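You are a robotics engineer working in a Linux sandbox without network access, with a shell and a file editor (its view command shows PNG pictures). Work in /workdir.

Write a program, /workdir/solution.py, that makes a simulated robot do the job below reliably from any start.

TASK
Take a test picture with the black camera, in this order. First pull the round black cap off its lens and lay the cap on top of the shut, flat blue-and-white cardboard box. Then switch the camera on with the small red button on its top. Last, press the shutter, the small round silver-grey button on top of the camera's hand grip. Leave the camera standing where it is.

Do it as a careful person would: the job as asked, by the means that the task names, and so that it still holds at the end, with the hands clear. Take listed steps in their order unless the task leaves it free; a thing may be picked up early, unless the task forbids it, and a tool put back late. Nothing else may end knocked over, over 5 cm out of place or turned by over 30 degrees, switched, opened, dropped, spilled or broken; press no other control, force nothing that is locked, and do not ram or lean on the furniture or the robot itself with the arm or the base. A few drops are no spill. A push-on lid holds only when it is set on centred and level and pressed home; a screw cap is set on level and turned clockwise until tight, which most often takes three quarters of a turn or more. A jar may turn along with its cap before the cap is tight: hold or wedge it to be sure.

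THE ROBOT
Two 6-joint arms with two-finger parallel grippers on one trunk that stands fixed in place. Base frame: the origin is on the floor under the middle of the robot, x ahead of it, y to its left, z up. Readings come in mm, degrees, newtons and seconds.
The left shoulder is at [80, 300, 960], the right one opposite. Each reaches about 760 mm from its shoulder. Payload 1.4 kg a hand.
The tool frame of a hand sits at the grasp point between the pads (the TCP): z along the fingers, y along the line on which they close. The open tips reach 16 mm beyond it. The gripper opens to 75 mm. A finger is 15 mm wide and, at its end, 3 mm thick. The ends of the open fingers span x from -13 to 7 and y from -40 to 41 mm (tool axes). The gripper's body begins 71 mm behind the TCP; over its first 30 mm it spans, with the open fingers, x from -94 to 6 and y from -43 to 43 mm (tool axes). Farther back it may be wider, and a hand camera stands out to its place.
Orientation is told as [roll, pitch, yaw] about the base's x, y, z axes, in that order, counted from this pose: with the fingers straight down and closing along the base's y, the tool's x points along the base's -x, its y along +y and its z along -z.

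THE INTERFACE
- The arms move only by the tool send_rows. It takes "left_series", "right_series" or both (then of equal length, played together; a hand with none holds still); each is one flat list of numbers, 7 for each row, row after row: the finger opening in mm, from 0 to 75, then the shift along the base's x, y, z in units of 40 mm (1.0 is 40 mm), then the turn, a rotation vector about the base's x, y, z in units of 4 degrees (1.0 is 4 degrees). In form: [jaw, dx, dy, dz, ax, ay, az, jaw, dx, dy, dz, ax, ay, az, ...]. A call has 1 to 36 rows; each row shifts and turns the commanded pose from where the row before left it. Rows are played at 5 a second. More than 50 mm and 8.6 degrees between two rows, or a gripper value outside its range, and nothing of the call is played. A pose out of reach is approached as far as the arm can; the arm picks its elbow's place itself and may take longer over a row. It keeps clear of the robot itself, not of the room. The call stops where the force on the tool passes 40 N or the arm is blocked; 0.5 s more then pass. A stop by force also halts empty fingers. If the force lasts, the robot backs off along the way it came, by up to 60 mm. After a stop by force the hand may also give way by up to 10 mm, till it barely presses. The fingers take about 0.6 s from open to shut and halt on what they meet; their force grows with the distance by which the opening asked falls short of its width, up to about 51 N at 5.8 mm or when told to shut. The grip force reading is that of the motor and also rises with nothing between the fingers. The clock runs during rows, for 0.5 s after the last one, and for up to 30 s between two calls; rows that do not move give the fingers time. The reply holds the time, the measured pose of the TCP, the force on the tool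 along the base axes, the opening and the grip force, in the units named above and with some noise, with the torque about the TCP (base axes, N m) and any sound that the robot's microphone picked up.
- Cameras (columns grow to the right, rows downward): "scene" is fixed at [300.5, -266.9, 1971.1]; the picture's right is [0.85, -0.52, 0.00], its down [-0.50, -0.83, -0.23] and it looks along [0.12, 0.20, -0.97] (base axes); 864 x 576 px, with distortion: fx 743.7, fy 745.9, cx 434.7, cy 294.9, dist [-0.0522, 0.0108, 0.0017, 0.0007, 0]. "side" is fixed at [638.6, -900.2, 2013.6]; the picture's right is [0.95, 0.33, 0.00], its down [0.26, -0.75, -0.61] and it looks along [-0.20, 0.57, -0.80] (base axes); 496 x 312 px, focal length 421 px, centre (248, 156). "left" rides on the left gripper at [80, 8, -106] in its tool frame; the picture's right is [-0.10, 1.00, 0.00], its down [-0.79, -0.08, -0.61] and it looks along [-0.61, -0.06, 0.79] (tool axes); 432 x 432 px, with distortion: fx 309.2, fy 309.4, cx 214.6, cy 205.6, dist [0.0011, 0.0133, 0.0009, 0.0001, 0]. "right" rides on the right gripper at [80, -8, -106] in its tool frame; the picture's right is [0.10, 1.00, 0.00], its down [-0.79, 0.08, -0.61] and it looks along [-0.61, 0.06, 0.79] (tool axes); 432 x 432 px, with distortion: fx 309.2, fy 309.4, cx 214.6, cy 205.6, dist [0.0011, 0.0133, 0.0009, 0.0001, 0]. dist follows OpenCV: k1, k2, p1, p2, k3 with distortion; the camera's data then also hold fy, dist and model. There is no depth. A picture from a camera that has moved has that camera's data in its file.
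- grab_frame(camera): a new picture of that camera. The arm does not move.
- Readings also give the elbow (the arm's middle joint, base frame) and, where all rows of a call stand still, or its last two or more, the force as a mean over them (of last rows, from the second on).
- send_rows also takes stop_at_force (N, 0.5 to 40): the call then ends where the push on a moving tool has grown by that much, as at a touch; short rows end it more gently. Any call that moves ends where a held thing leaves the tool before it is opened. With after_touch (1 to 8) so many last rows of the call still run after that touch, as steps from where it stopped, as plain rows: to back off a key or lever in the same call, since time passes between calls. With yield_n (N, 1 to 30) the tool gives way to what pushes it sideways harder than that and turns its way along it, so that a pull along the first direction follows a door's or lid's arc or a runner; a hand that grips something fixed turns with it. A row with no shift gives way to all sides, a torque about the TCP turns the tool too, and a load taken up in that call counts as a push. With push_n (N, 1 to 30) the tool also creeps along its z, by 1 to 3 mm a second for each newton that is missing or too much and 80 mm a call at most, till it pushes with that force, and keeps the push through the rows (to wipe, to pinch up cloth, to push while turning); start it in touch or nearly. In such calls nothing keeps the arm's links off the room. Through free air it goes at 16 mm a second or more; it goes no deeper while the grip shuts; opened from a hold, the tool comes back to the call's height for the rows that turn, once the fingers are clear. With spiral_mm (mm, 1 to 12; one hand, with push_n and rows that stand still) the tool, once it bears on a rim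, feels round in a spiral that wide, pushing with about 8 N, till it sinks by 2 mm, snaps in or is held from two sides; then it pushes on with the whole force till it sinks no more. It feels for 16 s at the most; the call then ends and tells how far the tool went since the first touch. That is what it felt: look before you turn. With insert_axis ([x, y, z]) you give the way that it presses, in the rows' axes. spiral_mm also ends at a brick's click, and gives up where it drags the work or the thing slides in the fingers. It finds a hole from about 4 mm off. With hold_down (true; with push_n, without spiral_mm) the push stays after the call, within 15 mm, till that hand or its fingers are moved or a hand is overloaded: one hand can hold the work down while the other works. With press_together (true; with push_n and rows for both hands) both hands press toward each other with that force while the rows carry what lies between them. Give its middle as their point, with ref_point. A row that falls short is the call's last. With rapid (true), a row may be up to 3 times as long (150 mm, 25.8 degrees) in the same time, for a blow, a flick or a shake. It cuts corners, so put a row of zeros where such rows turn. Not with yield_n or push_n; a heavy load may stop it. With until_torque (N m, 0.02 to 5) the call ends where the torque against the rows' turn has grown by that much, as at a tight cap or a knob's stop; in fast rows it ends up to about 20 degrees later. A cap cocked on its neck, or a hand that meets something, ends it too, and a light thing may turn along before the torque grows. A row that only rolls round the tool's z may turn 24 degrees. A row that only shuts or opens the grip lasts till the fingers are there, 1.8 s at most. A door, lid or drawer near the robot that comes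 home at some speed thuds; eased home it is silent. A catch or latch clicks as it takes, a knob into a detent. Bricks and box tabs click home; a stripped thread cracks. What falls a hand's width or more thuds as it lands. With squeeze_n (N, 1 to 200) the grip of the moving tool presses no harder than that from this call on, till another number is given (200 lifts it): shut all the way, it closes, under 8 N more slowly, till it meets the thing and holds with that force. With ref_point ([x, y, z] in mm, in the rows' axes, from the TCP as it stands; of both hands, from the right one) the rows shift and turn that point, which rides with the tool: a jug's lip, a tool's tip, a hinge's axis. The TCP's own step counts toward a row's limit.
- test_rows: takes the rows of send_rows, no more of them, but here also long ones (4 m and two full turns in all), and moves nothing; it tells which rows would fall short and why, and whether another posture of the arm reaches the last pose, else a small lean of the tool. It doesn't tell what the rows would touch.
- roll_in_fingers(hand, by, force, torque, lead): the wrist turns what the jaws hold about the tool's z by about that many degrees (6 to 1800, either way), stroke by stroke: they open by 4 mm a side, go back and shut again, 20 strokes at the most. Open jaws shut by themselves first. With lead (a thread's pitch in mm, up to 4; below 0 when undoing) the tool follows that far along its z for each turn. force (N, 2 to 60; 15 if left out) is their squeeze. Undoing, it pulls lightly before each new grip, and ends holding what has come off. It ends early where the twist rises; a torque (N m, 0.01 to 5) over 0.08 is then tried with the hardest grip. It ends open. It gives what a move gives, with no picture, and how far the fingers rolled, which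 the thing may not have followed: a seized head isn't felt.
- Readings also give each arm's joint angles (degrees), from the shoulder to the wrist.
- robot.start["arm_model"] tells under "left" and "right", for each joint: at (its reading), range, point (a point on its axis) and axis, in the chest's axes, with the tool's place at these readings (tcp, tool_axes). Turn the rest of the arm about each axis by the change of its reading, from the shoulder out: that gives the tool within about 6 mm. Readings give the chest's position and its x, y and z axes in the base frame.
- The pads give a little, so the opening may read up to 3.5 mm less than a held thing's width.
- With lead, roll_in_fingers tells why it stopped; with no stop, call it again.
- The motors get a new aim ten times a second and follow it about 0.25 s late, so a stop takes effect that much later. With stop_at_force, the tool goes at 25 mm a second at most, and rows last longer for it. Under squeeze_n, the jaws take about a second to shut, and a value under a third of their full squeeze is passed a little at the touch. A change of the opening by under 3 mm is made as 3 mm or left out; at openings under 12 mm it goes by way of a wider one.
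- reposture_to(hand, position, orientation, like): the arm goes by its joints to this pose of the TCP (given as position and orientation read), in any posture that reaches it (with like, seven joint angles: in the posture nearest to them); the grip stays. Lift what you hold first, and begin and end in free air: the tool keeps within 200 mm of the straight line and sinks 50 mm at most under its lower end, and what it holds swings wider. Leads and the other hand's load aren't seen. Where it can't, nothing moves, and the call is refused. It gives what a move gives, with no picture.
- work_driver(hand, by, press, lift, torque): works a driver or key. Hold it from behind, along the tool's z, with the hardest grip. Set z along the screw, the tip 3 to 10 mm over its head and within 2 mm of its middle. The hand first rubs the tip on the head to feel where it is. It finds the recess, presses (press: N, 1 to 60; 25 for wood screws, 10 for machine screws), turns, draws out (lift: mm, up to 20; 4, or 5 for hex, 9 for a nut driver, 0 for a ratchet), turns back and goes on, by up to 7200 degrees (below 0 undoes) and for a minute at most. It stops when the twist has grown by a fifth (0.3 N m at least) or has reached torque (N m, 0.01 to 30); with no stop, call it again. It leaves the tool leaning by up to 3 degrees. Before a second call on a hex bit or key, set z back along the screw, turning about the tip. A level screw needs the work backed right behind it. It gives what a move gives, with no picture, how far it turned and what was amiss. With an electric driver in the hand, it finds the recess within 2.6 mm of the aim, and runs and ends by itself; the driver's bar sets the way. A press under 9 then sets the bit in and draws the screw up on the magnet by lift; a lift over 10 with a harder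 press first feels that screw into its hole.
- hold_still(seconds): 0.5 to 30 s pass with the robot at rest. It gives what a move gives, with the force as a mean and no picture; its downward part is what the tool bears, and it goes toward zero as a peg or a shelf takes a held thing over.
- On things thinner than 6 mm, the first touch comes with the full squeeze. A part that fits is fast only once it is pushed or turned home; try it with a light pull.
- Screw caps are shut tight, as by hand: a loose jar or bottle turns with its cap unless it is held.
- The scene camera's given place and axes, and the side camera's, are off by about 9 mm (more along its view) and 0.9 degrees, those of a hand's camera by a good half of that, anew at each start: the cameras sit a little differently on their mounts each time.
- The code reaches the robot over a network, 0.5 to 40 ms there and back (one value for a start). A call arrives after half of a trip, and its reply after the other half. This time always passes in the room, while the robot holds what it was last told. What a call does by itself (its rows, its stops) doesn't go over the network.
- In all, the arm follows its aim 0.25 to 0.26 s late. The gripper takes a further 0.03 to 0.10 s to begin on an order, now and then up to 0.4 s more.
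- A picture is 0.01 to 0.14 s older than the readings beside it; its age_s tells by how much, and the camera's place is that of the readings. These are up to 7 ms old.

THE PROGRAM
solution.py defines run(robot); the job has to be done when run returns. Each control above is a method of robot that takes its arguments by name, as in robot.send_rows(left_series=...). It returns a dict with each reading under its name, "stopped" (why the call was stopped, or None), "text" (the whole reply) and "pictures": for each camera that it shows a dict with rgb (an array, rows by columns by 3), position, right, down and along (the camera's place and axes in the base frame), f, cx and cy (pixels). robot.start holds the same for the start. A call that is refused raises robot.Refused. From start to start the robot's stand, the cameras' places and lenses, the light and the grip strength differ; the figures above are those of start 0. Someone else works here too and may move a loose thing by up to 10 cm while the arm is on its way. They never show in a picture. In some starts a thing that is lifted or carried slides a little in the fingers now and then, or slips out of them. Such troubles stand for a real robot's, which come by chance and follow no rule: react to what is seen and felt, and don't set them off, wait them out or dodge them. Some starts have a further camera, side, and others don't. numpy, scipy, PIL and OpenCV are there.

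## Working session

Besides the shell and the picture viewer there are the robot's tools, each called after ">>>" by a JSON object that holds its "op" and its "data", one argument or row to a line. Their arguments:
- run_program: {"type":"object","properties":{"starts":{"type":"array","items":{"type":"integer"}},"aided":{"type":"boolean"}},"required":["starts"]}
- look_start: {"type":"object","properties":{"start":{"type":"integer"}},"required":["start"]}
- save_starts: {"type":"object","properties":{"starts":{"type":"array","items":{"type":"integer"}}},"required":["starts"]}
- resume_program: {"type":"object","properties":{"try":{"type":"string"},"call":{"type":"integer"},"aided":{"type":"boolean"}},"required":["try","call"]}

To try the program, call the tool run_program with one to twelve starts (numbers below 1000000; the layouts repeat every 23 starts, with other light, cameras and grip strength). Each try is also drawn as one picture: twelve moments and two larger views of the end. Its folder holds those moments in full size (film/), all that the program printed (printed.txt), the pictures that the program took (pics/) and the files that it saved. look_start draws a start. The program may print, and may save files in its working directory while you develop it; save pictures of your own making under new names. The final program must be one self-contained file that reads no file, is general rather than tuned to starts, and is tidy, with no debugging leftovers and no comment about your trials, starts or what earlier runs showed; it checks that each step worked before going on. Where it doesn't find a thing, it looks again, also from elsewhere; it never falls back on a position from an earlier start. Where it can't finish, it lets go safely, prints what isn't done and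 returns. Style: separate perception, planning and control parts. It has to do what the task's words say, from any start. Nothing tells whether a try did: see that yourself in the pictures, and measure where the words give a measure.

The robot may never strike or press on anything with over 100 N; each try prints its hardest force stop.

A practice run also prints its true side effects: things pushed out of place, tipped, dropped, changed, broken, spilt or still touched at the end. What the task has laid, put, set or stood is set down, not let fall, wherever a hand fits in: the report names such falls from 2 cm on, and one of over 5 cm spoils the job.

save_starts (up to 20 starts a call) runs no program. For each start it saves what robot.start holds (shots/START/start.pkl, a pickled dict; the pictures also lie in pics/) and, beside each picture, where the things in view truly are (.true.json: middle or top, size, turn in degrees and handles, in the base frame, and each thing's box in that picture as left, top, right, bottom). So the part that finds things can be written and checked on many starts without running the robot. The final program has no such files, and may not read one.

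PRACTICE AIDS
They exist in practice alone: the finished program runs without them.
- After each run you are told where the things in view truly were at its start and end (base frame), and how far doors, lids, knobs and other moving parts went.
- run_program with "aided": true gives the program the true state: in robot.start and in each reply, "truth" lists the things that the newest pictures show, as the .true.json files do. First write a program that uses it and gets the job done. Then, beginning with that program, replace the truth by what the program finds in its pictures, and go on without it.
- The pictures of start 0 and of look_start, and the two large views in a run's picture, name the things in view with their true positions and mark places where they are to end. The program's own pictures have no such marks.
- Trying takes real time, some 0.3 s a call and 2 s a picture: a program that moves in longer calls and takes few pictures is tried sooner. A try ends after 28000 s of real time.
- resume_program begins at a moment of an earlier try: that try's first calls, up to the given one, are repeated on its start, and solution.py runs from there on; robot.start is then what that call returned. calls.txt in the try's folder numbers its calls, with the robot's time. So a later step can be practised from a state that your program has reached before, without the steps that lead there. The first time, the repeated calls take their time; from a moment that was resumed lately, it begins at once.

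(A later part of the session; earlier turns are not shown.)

>>> {"op": "run_program", "data": {
  "starts": [2],
  "aided": true
}}

```text
start 2: the program ran to its end; ended at 41 s after 44 calls; force stops 0; side effects: camera/cap is still touched; camera is still touched; picture: runs/007_start2/film.png
truly, at the start (base frame, mm): lens focus ring middle [457.0, -12.0, 937.0], turned to 0.0 degrees (shut 0.0, open 90.0); camera box middle [544.0, -414.0, 918.0], turned -104.0 degrees; camera power button middle [497.0, 42.0, 973.0], slid to -0.0 (shut 0.0, open 2.0); shutter button middle [474.0, 42.0, 973.0], slid to -0.0 (shut 0.0, open 2.0); rinse button middle [377.0, -296.0, 754.0], slid to -0.0 (shut 0.0, open 2.0); start button middle [377.0, -339.0, 756.0], slid to -0.0 (shut 0.0, open 2.0); soak button middle [377.0, -259.0, 754.0], slid to -0.0 (shut 0.0, open 2.0); hot button middle [377.0, -222.0, 754.0], slid to -0.0 (shut 0.0, open 2.0); program dial middle [369.0, -461.0, 771.0], turned to 0.0 degrees (shut 0.0, open 324.0); latte mug middle [471.0, -207.0, 964.0], turned 166.0 degrees; camera box lid middle [544.0, -414.0, 939.0], turned to -0.0 degrees (shut 0.0, open 150.0); tea mug middle [541.0, -152.0, 954.0], turned 167.0 degrees; soap drawer middle [442.0, -46.0, 791.0], slid to 0.0 (shut 0.0, open 190.0); lens cap middle [435.0, -12.0, 937.0], turned -90.0 degrees; mode dial middle [512.0, -54.0, 978.0], turned to 0.0 degrees (shut 0.0, open 200.0); camera battery middle [524.0, 39.0, 962.0], turned -90.0 degrees
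truly, at the end (base frame, mm): lens focus ring middle [461.0, -17.0, 937.0], turned to 0.0 degrees (shut 0.0, open 90.0); camera box middle [544.0, -414.0, 918.0], turned -104.0 degrees; camera power button middle [500.0, 38.0, 973.0], slid to -0.0 (shut 0.0, open 2.0); shutter button middle [477.0, 37.0, 973.0], slid to -0.0 (shut 0.0, open 2.0); lens cap middle [410.0, -14.0, 933.0], turned -89.0 degrees; mode dial middle [517.0, -58.0, 978.0], turned to 0.0 degrees (shut 0.0, open 200.0); camera middle [505.0, -14.0, 948.0], turned -89.0 degrees; camera battery middle [527.0, 36.0, 962.0], turned -89.0 degrees; tea mug middle [541.0, -152.0, 954.0], turned 167.0 degrees; soap drawer middle [442.0, -46.0, 791.0], slid to 0.0 (shut 0.0, open 190.0); latte mug middle [471.0, -207.0, 964.0], turned 166.0 degrees; tumbler middle [670.0, 60.0, 946.0], turned -90.0 degrees; drink bottle middle [800.0, -122.0, 1018.0], turned -70.0 degrees; bottle cap middle [800.0, -122.0, 1122.0], turned -70.0 degrees; left fryer drawer middle [728.0, -291.0, 992.0], slid to 0.0 (shut 0.0, open 200.0); cereal bowl middle [840.0, 45.0, 934.0], turned -90.0 degrees
truly, parts that move: lens focus ring turns from 0 (shut) to 90 (open) degrees: 0 at the start, 0 to 0 on the way, 0 at the end; camera power button slides from 0 (shut) to 2 (open) mm: -0 at the start, -0 to -0 on the way, -0 at the end; shutter button slides from 0 (shut) to 2 (open) mm: -0 at the start, -0 to -0 on the way, -0 at the end; rinse button slides from 0 (shut) to 2 (open) mm: -0 at the start, -0 to -0 on the way, -0 at the end; start button slides from 0 (shut) to 2 (open) mm: -0 at the start, -0 to -0 on the way, -0 at the end; soak button slides from 0 (shut) to 2 (open) mm: -0 at the start, -0 to -0 on the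 way, -0 at the end; hot button slides from 0 (shut) to 2 (open) mm: -0 at the start, -0 to -0 on the way, -0 at the end; program dial turns from 0 (shut) to 324 (open) degrees: 0 at the start, 0 to 0 on the way, 0 at the end
```

```bash
cd /workdir/dev; grep -v "^left_\|^right_\|^chest\|^ *$" ../runs/007_start2/notes.txt | cut -c1-260
```

```text
l  t 3.4 at [ 329.   249.9 1090.2] miss [ 1.   0.1 -0.2] [-0.1 -0.3  0.2] F [2.2 0.9 2.8] gap 74.9 0.0 q [ 15. -26. 107.  55. 101.  11.]  
cal [ 2.  -0.2 -2.5] 0.9476744186046512
l  t 6.3 at [ 456.1   39.8 1058. ] miss [-0.2 -1.9 -2.7] [ 0.7  0.5 -0.9] F [-4.4  3.  -2.3] gap 0.0 43.0 q [ 30.  18.  73.  47.  77. -14.]  
  see far [439.7 -20.8 944.5] [-1.5 -3.3 -2.2] 8
l  t 7.9 at [ 494.8  -15.1 1052.2] miss [-0.  -0.2 -1.2] [ 0.2 -0.1  0.6] F [-4.2  2.6 -1.5] gap 0.0 42.7 q [ 33.  32.  56.  48.  77. -15.]  
  see mid [438.8 -20.4 944.2] [-2.7 -2.6 -2.1] 4
l  t 9.8 at [ 497.   -15.6 1021. ] miss [-0.9  1.9  6.9] [-1.2 -0.3  0.4] F [ 4.8 -3.5  3.5] gap 0.0 43.0 q [ 33.  31.  63.  42.  77. -15.]  
  see near [440.3 -21.4 942.6] [-2.1 -3.1 -2.1] 5
  tip [64.5  0.4 60. ]
l hold t 12.8 at [ 510.1  -30.8 1014.9] miss [-13.1  15.2   6.1] [5.9 6.5 1.2] F [ 1.7 -1.4  5.4] gap 0.0 43.3 q [ 33.  28.  75.  25.  75. -14.]  
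 : [[1.0, 0.0, 0.0], [0.0, 1.0, 0.0], [0.0, 0.0, 1.0]]
  see held [443.9 -24.9 940.6] [-1.7 -3.9 -1.7] 5
  tip [ 76.5 -12.5  55.1]
truth [('camera box', [544.0, -414.0, 918.0], -104.0, 0, None), ('camera power button', [501.0, 38.0, 973.0], None, None, -0.0), ('shutter button', [478.0, 38.0, 973.0], None, None, -0.0), ('camera', [505.0, -14.0, 948.0], -89.0, 0, None), ('lens cap', [440.0,
r  t 17.4 at [ 354.5  -74.4 1028.9] miss [ 0.5  2.4 -1.9] [ 0.1 -0.3 -0.3] F [-0.4 -2.6  0.3] gap 74.9 0.1 q [ 49.  -4. 107.  40. 125.  36.]  
r  t 19.1 at [371.6  -8.9 954.5] miss [-3.  -3.1 -3.1] [-1.2  0.5  0.4] F [ 0.8 -1.   2.8] gap 74.9 0.1 q [ 60.   8. 126.  -9. 144.  31.]  
cal [3.  3.8 0.3] 0.6453488372093024
  see far [445.4 -22.6 932. ] [-4.6  0.5 -0.1] 8
r  t 20.6 at [394.6 -25.4 931.8] miss [4.4 3.2 5. ] [ 1.3 -0.4  0.2] F [-2.6 -2.9  0.5] gap 74.9 0.1 q [ 56.  13. 126. -12. 142.  23.]  
  see mid [448.2 -22.5 931.4] [-4.7  0.9 -0.6] 6
r  t 22.5 at [418.2 -22.  936.4] miss [ 0.7  0.1 -0.2] [ 0.1 -0.  -0.3] F [-2.4 -3.  -0.3] gap 74.9 0.1 q [ 53.  15. 122. -14. 140.  22.]  
  see near [448.4 -22.4 931.3] [-4.2  0.8 -0.9] 6
r  t 24.2 at [436.5 -21.3 936. ] miss [ 0.6 -0.6 -0.2] [-0.   0.1  0. ] F [-2.6 -2.   1.1] gap 74.9 0.0 q [ 51.  17. 120. -15. 138.  21.]  
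  see at [447.5 -22.  931.4] [-3.9  0.4 -0.6] 5
  error [-0.4 -0.2 -0.2] [ 0.3 -0.2  0.3]
r grip t 26.9 at [437.1 -21.  936. ] miss [0. 0. 0.] [0. 0. 0.] F [-3.9 -3.1  0.3] gap 58.5 20.9 q [ 51.  17. 119. -15. 139.  20.]  
  see gripped [447.3 -21.7 931.4] [-4.   0.5 -0.7] 5
truth [('camera box', [544.0, -414.0, 918.0], -104.0, 0, None), ('camera power button', [501.0, 38.0, 973.0], None, None, -0.0), ('shutter button', [478.0, 38.0, 973.0], None, None, -0.0), ('lens cap', [440.0, -16.0, 937.0], -89.0, 90, None), ('camera', [505.0
r pull t 28.6 at [435.6 -19.4 936.3] miss [-2.5 -1.6 -0.3] [-0.  -0.  -0.3] F [-1.   0.2  0.4] gap 58.5 20.8 q [ 51.  17. 119. -15. 139.  21.]  
    L [ 511.5  -33.6 1011.3] [ 0.  -1.   9.2]
    [('lens cap', [440.0, -16.0, 937.0], -89.0, 90, None), ('camera', [505.0, -14.0, 948.0], -89.0, 0, None)]
 1.0]]
r pull t 30.2 at [435.2 -19.1 936.4] miss [-3.6 -0.3 -0.1] [-0.1 -0.   0. ] F [4.3 2.7 1.6] gap 58.5 20.7 q [ 51.  17. 119. -15. 139.  21.]  {'heard': 'pop'}
    L [ 511.5  -33.7 1011.4] [ 0.6 -0.3  9.3]
    [('lens cap', [440.0, -16.0, 937.0], -89.0, 90, None), ('camera', [505.0, -14.0, 948.0], -89.0, 0, None)]
 1.0]]
heard: pop
r pull t 31.8 at [434.4 -19.5 936.4] miss [-3.2  0.4  0. ] [-0.1  0.4  0.2] F [ 5.9  3.4 -0.5] gap 58.1 21.0 q [ 51.  17. 120. -15. 139.  21.]  
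    L [ 511.2  -33.9 1011.3] [ 0.1 -0.5  8.1]
    [('lens cap', [439.0, -17.0, 937.0], -90.0, 90, None), ('camera', [505.0, -14.0, 948.0], -89.0, 0, None)]
 1.0]]
r pull t 33.4 at [426.5 -19.9 933. ] miss [3.9 0.4 3.4] [ 0.2 -0.6 -0.1] F [ 3.2  3.  -0.4] gap 57.8 21.9 q [ 52.  17. 121. -15. 140.  22.]  
    L [ 511.3  -33.9 1011.3] [ 0.2 -0.8  7.9]
    [('lens cap', [430.0, -17.0, 933.0], -89.0, 90, None), ('camera', [505.0, -14.0, 948.0], -89.0, 0, None)]
 1.0]]
r pull t 34.9 at [422.8 -19.1 933.3] miss [-0.3 -0.8 -0.3] [-0.1 -0.1 -0.2] F [2.2 2.9 0.1] gap 57.8 21.2 q [ 52.  16. 121. -14. 140.  22.]  
    L [ 511.3  -33.9 1011.2] [ 0.7 -1.8  8.6]
    [('lens cap', [427.0, -16.0, 933.0], -89.0, 90, None), ('camera', [505.0, -14.0, 948.0], -89.0, 0, None)]
 1.0]]
r pull t 36.5 at [418.5 -19.5 932.5] miss [0.3 0.4 0.8] [-0.   0.1  0.1] F [ 2.4  3.2 -0.4] gap 57.8 22.2 q [ 53.  16. 122. -14. 140.  23.]  
    L [ 511.3  -33.9 1011.2] [ 1.1 -1.1  8.5]
    [('lens cap', [422.0, -16.0, 933.0], -89.0, 90, None), ('camera', [505.0, -14.0, 948.0], -89.0, 0, None)]
 1.0]]
r pull t 38.1 at [414.7 -17.7 931.9] miss [-0.2 -1.8  0.6] [-0.1  0.1  0. ] F [2.4 1.8 0.2] gap 57.8 21.8 q [ 54.  16. 122. -14. 141.  23.]  
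    L [ 511.3  -33.9 1011.2] [-0.5 -1.   8.4]
    [('lens cap', [419.0, -15.0, 932.0], -89.0, 90, None), ('camera', [505.0, -14.0, 948.0], -89.0, 0, None)]
 1.0]]
r pull t 39.7 at [410.7 -18.6 932. ] miss [ 0.   0.9 -0.1] [-0. -0.  0.] F [2.7 2.7 0.4] gap 57.8 21.5 q [ 54.  15. 123. -14. 141.  24.]  
    L [ 511.3  -33.9 1011.2] [ 0.8 -1.   8.3]
    [('lens cap', [415.0, -15.0, 932.0], -89.0, 90, None), ('camera', [505.0, -14.0, 948.0], -89.0, 0, None)]
 1.0]]
r pull t 41.2 at [406.2 -18.  932.5] miss [ 0.5 -0.6 -0.5] [-0.1  0.1  0. ] F [2.5 3.2 0.5] gap 57.8 22.5 q [ 55.  15. 123. -14. 142.  24.]  
    L [ 511.3  -33.9 1011.2] [-0.9 -0.9  8.4]
    [('lens cap', [410.0, -14.0, 933.0], -89.0, 90, None), ('camera', [505.0, -14.0, 948.0], -89.0, 0, None)]
 1.0]]
truth [('camera box', [544.0, -414.0, 918.0], -104.0, 0, None), ('camera power button', [500.0, 38.0, 973.0], None, None, -0.0), ('shutter button', [477.0, 37.0, 973.0], None, None, -0.0), ('lens cap', [410.0, -14.0, 933.0], -89.0, 90, None), ('camera', [505.0
```

```bash
cd /workdir; ls; ls dev runs; cat dev/p_geom.py dev/p_marks.py
```

```text
dev
pics
runs
shots
solution.py
start0
dev:
all.txt
ba0.py
d_ctrl.py
e1.py
e2.py
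e3.py
e4.py
e5.py
geo.py
id.pkl
kin.py
lib0.py
m0.png
m1.png
m2.png
m3.png
mont.py
p_fing.py
p_geom.py
p_kin.py
p_marks.py
t_fing.py
t_fing2.py
t_id.py
t_marks.py
truth.py
z.png
zoom.py

runs:
003_start2
004_start0
005_start1
005_start2
005_start3
005_start5
006_start2
007_start2
import cv2
import numpy as np
from scipy.optimize import least_squares
from scipy.spatial.transform import Rotation

# =============================================================================
# Geometry (mm and degrees, base frame unless said otherwise)
# =============================================================================

EX, EY, EZ = np.eye(3)
FINGERS_DOWN = np.diag([-1.0, 1.0, -1.0])


def turn(vector):
    """Rotation matrix of a rotation vector."""
    return Rotation.from_rotvec(np.radians(vector)).as_matrix()


def turn_vector(matrix):
    return np.degrees(Rotation.from_matrix(matrix).as_rotvec())


def unit(vector):
    return np.asarray(vector, float) / np.linalg.norm(vector)


def tool_axes(heading, lean):
    """Fingers leaning from straight down toward the heading, closing on a level line."""
    return turn(heading * EZ) @ turn(-lean * EY) @ FINGERS_DOWN


class Pose:
    """A rigid placement: the place p and the axes R (columns) of a frame."""

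    def __init__(self, p=(0, 0, 0), R=np.eye(3)):
        self.p, self.R = np.array(p, float), np.array(R, float)

    def __call__(self, points):
        return np.asarray(points, float) @ self.R.T + self.p

    def __matmul__(self, other):
        return Pose(self(other.p), self.R @ other.R)

    def inverse(self):
        return Pose(-self.R.T @ self.p, self.R.T)

    def moved(self, shift=(0, 0, 0), rotation=(0, 0, 0)):
        """Shifted and turned about its own origin, along the outer frame's axes."""
        return Pose(self.p + shift, turn(rotation) @ self.R)

    def offset_to(self, other):
        """The shift and the rotation vector that lead to the other pose."""
        return other.p - self.p, turn_vector(other.R @ self.R.T)

    @property
    def heading(self):
        return np.degrees(np.arctan2(self.R[1, 0], self.R[0, 0]))


class View:
    """One picture with its camera model."""

    def __init__(self, picture, mount_fix=Pose()):
        axes = np.column_stack([picture[k] for k in ("right", "down", "along")])
        self.pose = Pose(picture["position"], Rotation.from_matrix(axes).as_matrix()) @ mount_fix
        self.focal = np.array([picture["f"], picture.get("fy", picture["f"])], float)
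        self.centre = np.array([picture["cx"], picture["cy"]], float)
        self.dist = np.array(picture.get("dist", np.zeros(5)), float)
        self.rgb = np.asarray(picture["rgb"], np.float32)
        self.size = np.array(self.rgb.shape[1::-1])
        self.grey = self.rgb.mean(axis=2)
        self.warm = self.rgb[..., 0] - self.rgb[..., 2]

    def project(self, points):
        local = self.pose.inverse()(points)
        depth = np.maximum(local[..., 2], 1.0)
        x, y = np.clip(local[..., 0] / depth, -2, 2), np.clip(local[..., 1] / depth, -2, 2)
        k1, k2, p1, p2, k3 = self.dist
        r2 = x * x + y * y
        radial = 1 + r2 * (k1 + r2 * (k2 + r2 * k3))
        bent = np.stack([x * radial + 2 * p1 * x * y + p2 * (r2 + 2 * x * x),
                         y * radial + p1 * (r2 + 2 * y * y) + 2 * p2 * x * y], axis=-1)
        return bent * self.focal + self.centre

    def on_level(self, pixel, height):
        """The point at that height which the pixel looks at."""
        matrix = np.array([[self.focal[0], 0, self.centre[0]], [0, self.focal[1], self.centre[1]], [0, 0, 1]])
        x, y = cv2.undistortPoints(np.array(pixel, float).reshape(1, 1, 2), matrix, self.dist).ravel()
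        ray = self.pose.R @ [x, y, 1.0]
        return self.pose.p + ray * (height - self.pose.p[2]) / ray[2]

    def holds(self, pixels, margin=0):
        return np.all((pixels >= margin) & (pixels <= self.size - 1 - margin), axis=-1)


def sample(image, pixels):
    """Bilinear values of an image at a 2-D array of pixel positions."""
    pixels = pixels.astype(np.float32)
    return cv2.remap(image, pixels[..., 0], pixels[..., 1], cv2.INTER_LINEAR, borderMode=cv2.BORDER_REPLICATE)


def blurred(image, sigma):
    return cv2.GaussianBlur(image, (0, 0), sigma)


def correlation(image, pattern, weight, grain):
    """Weighted normalised correlation of a pattern at each place where it fits into the image."""
    weight = (weight / weight.sum()).astype(np.float32)
    pattern = pattern - (pattern * weight).sum()
    pattern = (pattern * weight / np.sqrt((pattern ** 2 * weight).sum() + 1e-9)).astype(np.float32)
    image = (image - image.mean()).astype(np.float32)
    mean = cv2.matchTemplate(image, weight, cv2.TM_CCORR)
    variance = np.maximum(cv2.matchTemplate(image * image, weight, cv2.TM_CCORR) - mean ** 2, 0)
    return cv2.matchTemplate(image, pattern, cv2.TM_CCORR) / np.sqrt(variance + grain ** 2)


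def peak(scores):
    """The best score of a square map and its place from the map's middle, to a fraction of a cell."""
    row, col = np.unravel_index(np.argmax(scores), scores.shape)
    place = np.array([col, row], float) - len(scores) // 2
    if 0 < row < len(scores) - 1 and 0 < col < len(scores) - 1:
        for axis, (a, b, c) in enumerate((scores[row, col - 1:col + 2], scores[row - 1:row + 2, col])):
            place[axis] += 0.5 * (a - c) / min(a - 2 * b + c, -1e-9)
        return scores[row, col], place
    return 0.0, place


def brand_drawing():
    """The maker's name, light on dark, as printed on the cap and on the camera's prism."""
    image = np.zeros((120, 640), np.uint8)
    for x, y, rx, ry, start, end in [(56, 62, 44, 46, 40, 320), (157, 76, 31, 32, 0, 360), (251, 76, 29, 32, 0, 360),
                                     (343, 76, 29, 32, 0, 360), (470, 76, 30, 32, 40, 360)]:
        cv2.ellipse(image, (x, y), (rx, ry), 0, start, end, 1, 23)
    for x in (222, 313, 405, 538, 583, 626):
        image[:, x - 12:x + 12] = 1
    image[66:82, 440:505] = image[32:50, 514:566] = image[:18, 538:566] = 1
    image[20:32, 570:596] = 0
    return image.astype(np.float32)


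class Mark:
    """A flat light or warm-coloured figure on a dark thing, given in that thing's frame."""

    RESOLUTION = 8

    def __init__(self, name, centre, facing, size, figure=None, border=2.0, tint="grey", spread=1.0):
        self.name, self.centre, self.tint, self.spread = name, np.array(centre, float), tint, spread
        self.facing = np.array(facing, float)
        across, down = -EY, np.cross(-EY, self.facing)
        width, height = (np.array(size) * self.RESOLUTION).round().astype(int)
        figure = np.ones((2, 2), np.float32) if figure is None else figure
        figure = cv2.resize(figure, (width, height), interpolation=cv2.INTER_AREA)
        pad = round(border * self.RESOLUTION)
        self.figure = np.pad(figure, pad)
        self.weight = (cv2.distanceTransform((self.figure < 0.5).astype(np.uint8), cv2.DIST_L2, 5) <= pad).astype(np.float32)
        half = np.array(self.figure.shape[::-1]) / 2 / self.RESOLUTION
        self.corners = np.array([self.centre + a * half[0] * across + b * half[1] * down
                                 for a, b in ((-1, -1), (1, -1), (1, 1), (-1, 1))])

    def in_sight(self, view, pose):
        facing = unit(view.pose.p - pose(self.centre)) @ (pose.R @ self.facing)
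        return facing > 0.12 and view.holds(view.project(pose(self.corners))).all()

    def scores(self, view, pose, reach, softness):
        """How well the picture shows the mark at each shift of up to reach pixels from its expected place."""
        corners = view.project(pose(self.corners))
        low = np.floor(corners.min(axis=0)).astype(int) - 2
        size = np.ceil(corners.max(axis=0)).astype(int) + 3 - low
        rows, cols = self.figure.shape
        source = np.float32([[0, 0], [cols, 0], [cols, rows], [0, rows]]) - 0.5
        warp = cv2.getPerspectiveTransform(source, np.float32((corners - low + 0.5) * 4 - 0.5))
        pattern, weight = (cv2.resize(cv2.warpPerspective(image, warp, tuple(size * 4)), tuple(size),
                                      interpolation=cv2.INTER_AREA) for image in (self.figure, self.weight))
        grid = np.stack(np.meshgrid(*(np.arange(a - reach, a + n + reach) for a, n in zip(low, size))), axis=-1)
        image = blurred(sample(getattr(view, self.tint), grid), softness)
        return correlation(image, blurred(pattern, np.hypot(softness, 0.7)), weight, 2.0)


def brand_marks(name, centre, size):
    """The maker's name as two marks, its first and its second half."""
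    marks = []
    for part, first, last in (("left", 0, 297), ("right", 297, 640)):
        middle = np.array(centre) - EY * size[0] * ((first + last) / 1280 - 0.5)
        mark = Mark(f"{name} {part}", middle, -EX, (size[0] * (last - first) / 640, size[1]),
                    brand_drawing()[:, first:last], spread=0.6)
        pad = 2 * Mark.RESOLUTION
        mark.weight[:, slice(-pad, None) if first == 0 else slice(pad)] = 0
        marks.append(mark)
    return marks


DISC = cv2.circle(np.zeros((201, 201), np.float32), (100, 100), 100, 1, -1)

POWER_BUTTON = np.array([62.0, 54.0, 39.0])
SHUTTER_BUTTON = np.array([39.0, 54.0, 39.0])
MODE_DIAL = np.array([77.0, -42.0, 46.0])
CAP_MARKS = brand_marks("cap", (-4.5, 0, 1.8), (32.8, 6.2)) + [Mark("size", (-4.5, 0, -10.3), -EX, (13.9, 3.0))]
BODY_MARKS = brand_marks("prism", (40, -0.2, 41.3), (29.0, 5.5)) + [
    Mark("flash", (40, -0.2, 51.7), -EX, (18.0, 6.8), spread=0.6),
    Mark("label", (53, -47.2, -23.3), -EX, (18.0, 3.3), tint="warm"),
    Mark("lamp", (53, -48.6, 17.4), -EX, (9.0, 4.0), tint="warm"),
    Mark("power", POWER_BUTTON - 1.3 * EZ, EZ, (11.0, 11.0), DISC, border=4, tint="warm"),
    Mark("shutter", SHUTTER_BUTTON, EZ, (11.5, 11.5), DISC, border=3),
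    Mark("dial", MODE_DIAL, EZ, (23.0, 23.0), DISC, border=3, spread=2.0)]


def solve_pose(view, guess, found, leeway):
    """The pose near the guess that puts the found marks at their pixels, and each mark's miss."""
    points = np.array([mark.centre for mark, _, _ in found])
    pixels = np.array([pixel for _, pixel, _ in found])
    spread = np.array([0.4 * mark.spread / score ** 2 for mark, _, score in found])[:, None]

    def misses(x):
        return view.project(guess.moved(x[:3], x[3:])(points)) - pixels

    def cost(x):
        scaled = misses(x) / spread
        return np.r_[(scaled / (1 + (scaled ** 2).sum(axis=1, keepdims=True) / 4) ** 0.3).ravel(), x / leeway]

    x = least_squares(cost, np.zeros(6)).x
    return guess.moved(x[:3], x[3:]), np.linalg.norm(misses(x), axis=1)


def fit_marks(view, guess, marks, reach, leeway=(30, 30, 30, 6, 6, 10)):
    """Pose of a marked thing that is within reach pixels of the guess, and the marks that bear it out."""
    best, pose = -np.inf, guess
    sight = guess.p - view.pose.p
    for roll, scale in [(r, s) for r in (-5, 0, 5) for s in (0.88, 1.0, 1.13)]:
        trial = guess.moved(sight * (scale - 1), unit(sight) * roll)
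        maps = [mark.scores(view, trial, reach, 1.2) for mark in marks if mark.in_sight(view, trial)]
        if maps:
            score, shift = peak(sum(blurred(cv2.dilate(np.maximum(m, 0) ** 3, np.ones((5, 5))), 1.5) for m in maps))
            if score > best:
                swing = np.degrees(np.array([-shift[1], shift[0], 0]) / view.focal[0])
                best, pose = score, Pose(view.pose.p + turn(view.pose.R @ swing) @ (trial.p - view.pose.p), trial.R)
    found = []
    for near, softness in ((12, 1.0), (6, 0.8), (3, 0.6), (3, 0.6)):
        found = []
        for mark in marks:
            if mark.in_sight(view, pose):
                score, shift = peak(mark.scores(view, pose, near, softness))
                if score > 0.62:
                    found.append((mark, view.project(pose(mark.centre)) + shift, score))
        if len(found) < 2:
            return guess, []
        pose, miss = solve_pose(view, Pose(pose.p, guess.R), found, np.array(leeway, float))
    return pose, [item for item, m in zip(found, miss) if m < 2.0]
```

```bash
cd /workdir; cat dev/p_fing.py dev/p_kin.py dev/d_ctrl.py dev/e5.py; cat dev/truth.py dev/geo.py dev/mont.py
```

```text
# Outline of the finger on the tool's +y side as its hand camera sees it: up the inner face, over the tip, down the back.
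FINGER_OUTLINE = np.array([[-37.4, 1.1, -21.0], [-7.2, 0.0, 14.4], [4.7, 0.2, 15.8],
                           [5.8, 2.6, 15.3], [5.7, 7.5, -12.0], [5.8, 24.3, -52.5]])
FINGER_POINTS_PER_EDGE = (14, 5, 2, 8, 14)


def finger_edges(gap):
    """Points along both fingers' outlines in the tool frame, and for each a neighbour further along."""
    points, further = [], []
    for start, end, count in zip(FINGER_OUTLINE, FINGER_OUTLINE[1:], FINGER_POINTS_PER_EDGE):
        points.append(start + np.outer((np.arange(count) + 0.5) / count, end - start))
        further.append(points[-1] + 0.1 * unit(end - start))
    points, further = (np.vstack(part) + EY * gap / 2 for part in (points, further))
    mirror = np.array([1, -1, 1])
    return np.vstack([points, further * mirror]), np.vstack([further, points * mirror])


def edge_profiles(view, points, further, reach):
    """Pixels and normals of outline points, and the rise in brightness across the outline within reach pixels."""
    pixels = view.project(points)
    along = view.project(further) - pixels
    normals = np.stack([along[:, 1], -along[:, 0]], axis=1) / np.linalg.norm(along, axis=1, keepdims=True)
    steps = np.arange(-reach - 0.5, reach + 1, 0.5)
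    values = sample(blurred(view.grey, 0.8), pixels[:, None] + normals[:, None] * steps[:, None])
    return pixels, normals, values[:, 2:] - values[:, :-2]


def strongest_edges(rise):
    """For each profile, how high its strongest edge is and how many pixels off the middle."""
    best = np.clip(rise.argmax(axis=1), 1, rise.shape[1] - 2)
    a, b, c = (rise[np.arange(len(rise)), best + k] for k in (-1, 0, 1))
    offset = best + np.clip(0.5 * (a - c) / np.minimum(a - 2 * b + c, -1e-6), -1, 1) - rise.shape[1] // 2
    return b, offset / 2


def fit_fingers(shots):
    """Where the tool truly is in its hand camera's frame, from (view, tool pose as read, gap) of a few pictures.

    Returns the correction for the camera's given pose and the share of the outline that was seen at its place.
    """
    def outlines(x):
        for view, tool, gap in shots:
            seen = tool @ Pose(x[:3], turn(x[3:]))
            yield (view, *map(seen, finger_edges(gap)))

    x = np.zeros(6)
    for span, step, softness in ((12, 2, 3.0), (3, 1, 1.5)):
        line = np.arange(-span, span + 1, step)
        shifts = x[:3] + np.stack(np.meshgrid(line, line, line), axis=-1).reshape(-1, 3)
        total = 0
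        for (view, points, further), (_, tool, _) in zip(outlines(np.zeros(6)), shots):
            _, normals, _ = edge_profiles(view, points, further, 1)
            pixels = view.project(points + (shifts @ tool.R.T)[:, None])
            image = blurred(np.log(view.grey + 20), softness)
            rise = sample(image, pixels + softness * normals) - sample(image, pixels - softness * normals)
            total = total + np.tanh(2 * rise).sum(axis=1)
        x[:3] = shifts[np.argmax(total)]
    for reach in (5, 3, 2):
        edges = []
        for view, points, further in outlines(x):
            pixels, normals, rise = edge_profiles(view, points, further, reach)
            height, offset = strongest_edges(rise)
            edges.append((pixels + normals * offset[:, None], normals, np.clip(height / 10, 0, 1) * view.holds(pixels, 4)))

        def misses(x):
            return np.concatenate([((view.project(points) - pixels) * normals).sum(axis=1)
                                   for (view, points, _), (pixels, normals, _) in zip(outlines(x), edges)])

        weights = np.concatenate([weight for _, _, weight in edges])

        def cost(x):
            miss = misses(x) / 0.5
            return np.r_[weights * miss / (1 + miss ** 2) ** 0.35, x[:3] / 6, x[3:] / 0.4]

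        x = least_squares(cost, x).x
    view, tool, _ = shots[0]
    mount = tool.inverse() @ view.pose
    fix = mount.inverse() @ Pose(x[:3], turn(x[3:])).inverse() @ mount
    return fix, np.mean((np.abs(misses(x)) < 1) & (weights > 0.5))


class Kinematics:
    """An arm's joints as the robot describes them, for telling what is within reach."""

    def __init__(self, start, hand):
        model = start["arm_model"][hand]
        chest = Pose(start["chest position"], np.array(start["chest axes"]).T)
        self.used = [i for i, (low, high) in enumerate(model["range"]) if high > low]
        self.home, self.limits = np.array(model["at"])[self.used], np.array(model["range"])[self.used]
        self.points = chest(np.array(model["point"])[self.used])
        self.axes = np.array([chest.R @ unit(model["axis"][i]) for i in self.used])
        self.tool = chest @ Pose(model["tcp"], Rotation.from_matrix(np.array(model["tool_axes"]).T).as_matrix())

    def forward(self, joints):
        """The tool's pose and its change per degree of each joint."""
        link, points, axes = Pose(), [], []
        for point, axis, R in zip(self.points, self.axes, turn(self.axes * (joints - self.home)[:, None])):
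            points.append(link(point))
            axes.append(link.R @ axis)
            link = link @ Pose(point - R @ point, R)
        tool = link @ self.tool
        return tool, np.hstack([np.radians(np.cross(axes, tool.p - np.array(points))), axes]).T

    def solve(self, goal, joints, margin=2.0):
        """Joint angles near the given ones that reach the goal with the margin to spare, or None."""
        low, high = self.limits[:, 0] + margin, self.limits[:, 1] - margin
        low[2] = max(low[2], ELBOW_LEAST)
        scale = np.array([1, 1, 1, 3, 3, 3])
        for _ in range(25):
            tool, jacobian = self.forward(joints)
            miss = np.concatenate(tool.offset_to(goal)) * scale
            if np.linalg.norm(miss) < 0.3 and np.all((low <= joints) & (joints <= high)):
                return joints
            jacobian = jacobian * scale[:, None]
            step = np.linalg.solve(jacobian.T @ jacobian + 0.02 * np.eye(len(joints)), jacobian.T @ miss)
            joints = np.clip(joints + step * min(1, 20 / (np.abs(step).max() + 1e-9)), low, high)
        return None


ELBOW_LEAST = 22.0

import pickle
np.set_printoptions(precision=1,suppress=True,linewidth=200)
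LOG=[]; NOTES=[]
def note(*a): NOTES.append(' '.join(str(x) for x in a))
def dump():
    pickle.dump(LOG,open('log.pkl','wb')); open('notes.txt','w').write('\n'.join(NOTES)+'\n')
def thing(r,name):
    for x in r['truth']:
        if x['name']==name: return x
class Arm:
    def __init__(s,robot,hand):
        s.robot=robot; s.hand=hand; s.kin=Kinematics(robot.start,hand); s.read(robot.start); s.jaw=75.; s.fix=Pose()
        s.shots=[(View(robot.start['pictures'][hand]),s.pose,s.gap)]
    def read(s,r):
        h=s.hand; s.r=r
        s.pose=Pose(r[h+'_position'],Rotation.from_euler('xyz',r[h+'_orientation'],degrees=True).as_matrix()@FINGERS_DOWN)
        s.F=np.array(r[h+'_wrist_force']); s.gap=r[h+'_finger_gap']; s.grip=r[h+'_grasp_force']; s.q=np.array(r[h+'_joint angles'])[s.kin.used]
    def rows(s,path,step=25,turn_=6):
        out=[]; a=s.pose; q=s.q
        for b in path:
            d,w=a.offset_to(b); n=int(max(1,np.ceil(np.linalg.norm(d)/step),np.ceil(np.linalg.norm(w)/turn_)))
            out+=[[s.jaw,*(d/n/40),*(w/n/4)]]*n
            for k in range(1,n+1):
                q2=s.kin.solve(a.moved(d*k/n,w*k/n),q)
                if q2 is None: note('UNREACHABLE',b.p,k,n,q)
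                else: q=q2
            a=b
        return out
    def go(s,*path,jaw=None,step=25,turn_=6,rest=1,tag='',**kw):
        if jaw is not None: s.jaw=jaw
        rows=s.rows(path,step,turn_)+[[s.jaw,0,0,0,0,0,0]]*rest
        for i in range(0,len(rows),36):
            r=s.robot.send_rows(**{s.hand+'_series':[float(v) for row in rows[i:i+36] for v in row]},**kw); s.read(r)
        g=path[-1] if path else s.pose
        note(s.hand[0],tag,'t',r['time_s'],'at',s.pose.p,'miss',*s.pose.offset_to(g),'F',s.F,'gap',s.gap,s.grip,'q',s.q.round(),'STOP '+r['stopped'] if r['stopped'] else '',{k:v for k,v in r.items() if 'sound' in k or 'hear' in k or 'micro' in k} or '')
        return r
    def look(s,tag=''):
        r=dict(s.robot.grab_frame(camera=s.hand)); r.update(tag=tag,cam=s.hand,tool=(s.pose.p,s.pose.R),gap=s.gap,fix=(s.fix.p,s.fix.R)); LOG.append(r); s.last=r
        return View(r['pictures'][s.hand],s.fix)
    def calibrate(s):
        s.look('cal'); s.shots.append((View(s.last['pictures'][s.hand]),s.pose,s.gap)); s.fix,share=fit_fingers(s.shots); note('cal',s.fix.p,share)
def scene(robot,tag):
    r=dict(robot.grab_frame(camera='scene')); r.update(tag=tag,cam='scene'); LOG.append(r)
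    note('truth',[(t['name'],t['centre'],t.get('yaw'),t.get('tilt'),t.get('now')) for t in r.get('truth',[]) if t['name'] in('lens cap','camera','camera box','camera power button','shutter button')])
    return r
def see(A,guess,marks,reach=60,tag=''):
    v=A.look(tag); pose,found=fit_marks(v,guess,marks,reach)
    note('  see',tag,pose.p,turn_vector(pose.R),len(found))
    return pose
LEAN=70
TIP=np.array([5.5,0,15.7])
def run(robot):
  try: run2(robot)
  finally: dump()
def tr(r,*names): note('   ',[(t['name'],t['centre'],t.get('yaw'),t.get('tilt'),t.get('now')) for t in r['truth'] if t['name'] in names])
def run2(robot):
    cam=Pose(thing(robot.start,'lens cap')['centre']); box=np.array(thing(robot.start,'camera box')['centre'])
    R=Arm(robot,'right'); L=Arm(robot,'left'); M=CAP_MARKS+BODY_MARKS
    Rl=tool_axes(-50,42); hold=Pose(np.array([65,0,58])-Rl@TIP,Rl)
    L.go(Pose([290,300,1000],tool_axes(0,0)),Pose([330,250,1090],tool_axes(0,45))); L.calibrate()
    L.go(cam@hold.moved([-40,45,45]),jaw=0); cl=see(L,cam,M,tag='far')
    L.go(cl@hold.moved([0,0,30])); cl=see(L,cl,M,20,tag='mid')
    L.go(cl@hold.moved([0,0,8]),step=6); cl=see(L,cl,M,20,tag='near'); note('  tip',cl.inverse()(L.pose(TIP)))
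    r=L.go(L.pose,rest=10,push_n=15,insert_axis=[0,0,-1],hold_down=True,tag='hold'); note(r['text'].split('time_s')[0],r['text'].split('chest axes')[1]); cl=see(L,cl,M,20,tag='held'); note('  tip',cl.inverse()(L.pose(TIP)))
    scene(robot,'held')
    Rg=tool_axes(0,LEAN); grasp=Pose(np.array([3.5,0,0])-Rg@[-1,0,15.5],Rg)
    R.go(Pose([290,-300,1000],tool_axes(0,0)),Pose([330,-250,1090],tool_axes(0,30)),Pose(cam.p+[-80,-60,90],tool_axes(0,50)))
    R.go(cam@grasp.moved([-55,0,10])); R.calibrate()
    cam=see(R,cam,M,tag='far')
    R.go(cam@grasp.moved([-35,0,0])); cam=see(R,cam,M,20,tag='mid')
    R.go(cam@grasp.moved([-18,0,0]),step=6); cam=see(R,cam,M,20,tag='near')
    R.go(cam@grasp,step=6); cam=see(R,cam,M,20,tag='at')
    for k in range(4):
        goal=cam@grasp; d,w=R.pose.offset_to(goal); note('  error',d,w)
        if np.linalg.norm(d)<1.2: break
        R.go(goal.moved([-15,0,0]),goal,step=6); cam=see(R,cam,M,20,tag='at')
    R.go(jaw=0,rest=6,squeeze_n=25,tag='grip'); see(R,cam,M,20,tag='gripped'); scene(robot,'g')
    for k in range(9):
        r=R.go(R.pose.moved(cam.R@[-4,0,0]),step=2,rest=2,tag='pull'); L.read(r); note('    L',L.pose.p,L.F); tr(R.look('pull') and R.last,'lens cap','camera'); note(r['text'].split('time_s')[0],r['text'].split('chest axes')[1][55:])
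    scene(robot,'pulled'); L.look('pulled')
import json,pickle,glob
import numpy as np
def truth(s):
    d={}
    for c in ['scene','side','left','right']:
        try: t=json.load(open(f'/workdir/shots/{s}/pics/000_{c}.true.json'))
        except: continue
        for th in t['things']:
            if th['name'] not in d: d[th['name']]=th
    return d
def start(s): return pickle.load(open(f'/workdir/shots/{s}/start.pkl','rb'))
import numpy as np, cv2
def proj(p,P):
    P=np.atleast_2d(np.asarray(P,float))-p['position']
    z=P@p['along']; x=P@p['right']/z; y=P@p['down']/z
    d=p.get('dist')
    if d is not None:
        k1,k2,p1,p2,k3=d; r2=x*x+y*y; k=1+k1*r2+k2*r2*r2+k3*r2**3
        x,y=x*k+2*p1*x*y+p2*(r2+2*x*x), y*k+p1*(r2+2*y*y)+2*p2*x*y
    return np.stack([p['f']*x+p['cx'],p.get('fy',p['f'])*y+p['cy']],-1)
def ortho(p,c,z,half,res):
    n=int(2*half/res)
    a=(np.arange(n)-n/2+.5)*res
    X,Y=np.meshgrid(c[0]-a,c[1]-a,indexing='ij')
    uv=proj(p,np.stack([X.ravel(),Y.ravel(),np.full(X.size,z)],-1)).reshape(n,n,2).astype(np.float32)
    return cv2.remap(p['rgb'],uv[...,0],uv[...,1],cv2.INTER_CUBIC)
def gam(im,g=0.55): return (255*(im/255.)**g).astype(np.uint8)
import sys,pickle,cv2,numpy as np
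from geo import *
def mont(ims,cols,out,scale=1.5):
    ims=[cv2.resize(i,None,fx=scale,fy=scale,interpolation=cv2.INTER_CUBIC) for i in ims]
    h=max(i.shape[0] for i in ims); w=max(i.shape[1] for i in ims)
    ims=[cv2.copyMakeBorder(i,0,h-i.shape[0],0,w-i.shape[1],0) for i in ims]
    while len(ims)%cols: ims.append(np.zeros_like(ims[0]))
    cv2.imwrite(out,np.vstack([np.hstack(ims[i:i+cols]) for i in range(0,len(ims),cols)])[:,:,::-1])
if __name__=='__main__':
    L=pickle.load(open(sys.argv[1]+'/log.pkl','rb'))
    ims=[]
    for r in L:
        if r['cam'] in('left','right'):
            im=gam(r['pictures'][r['cam']]['rgb'],0.65)[::-1,::-1].copy(); cv2.putText(im,str(r['tag']),(5,20),0,.6,(255,255,0),1); ims.append(im)
    mont(ims,int(sys.argv[2]),'z.png',float(sys.argv[3]))
```

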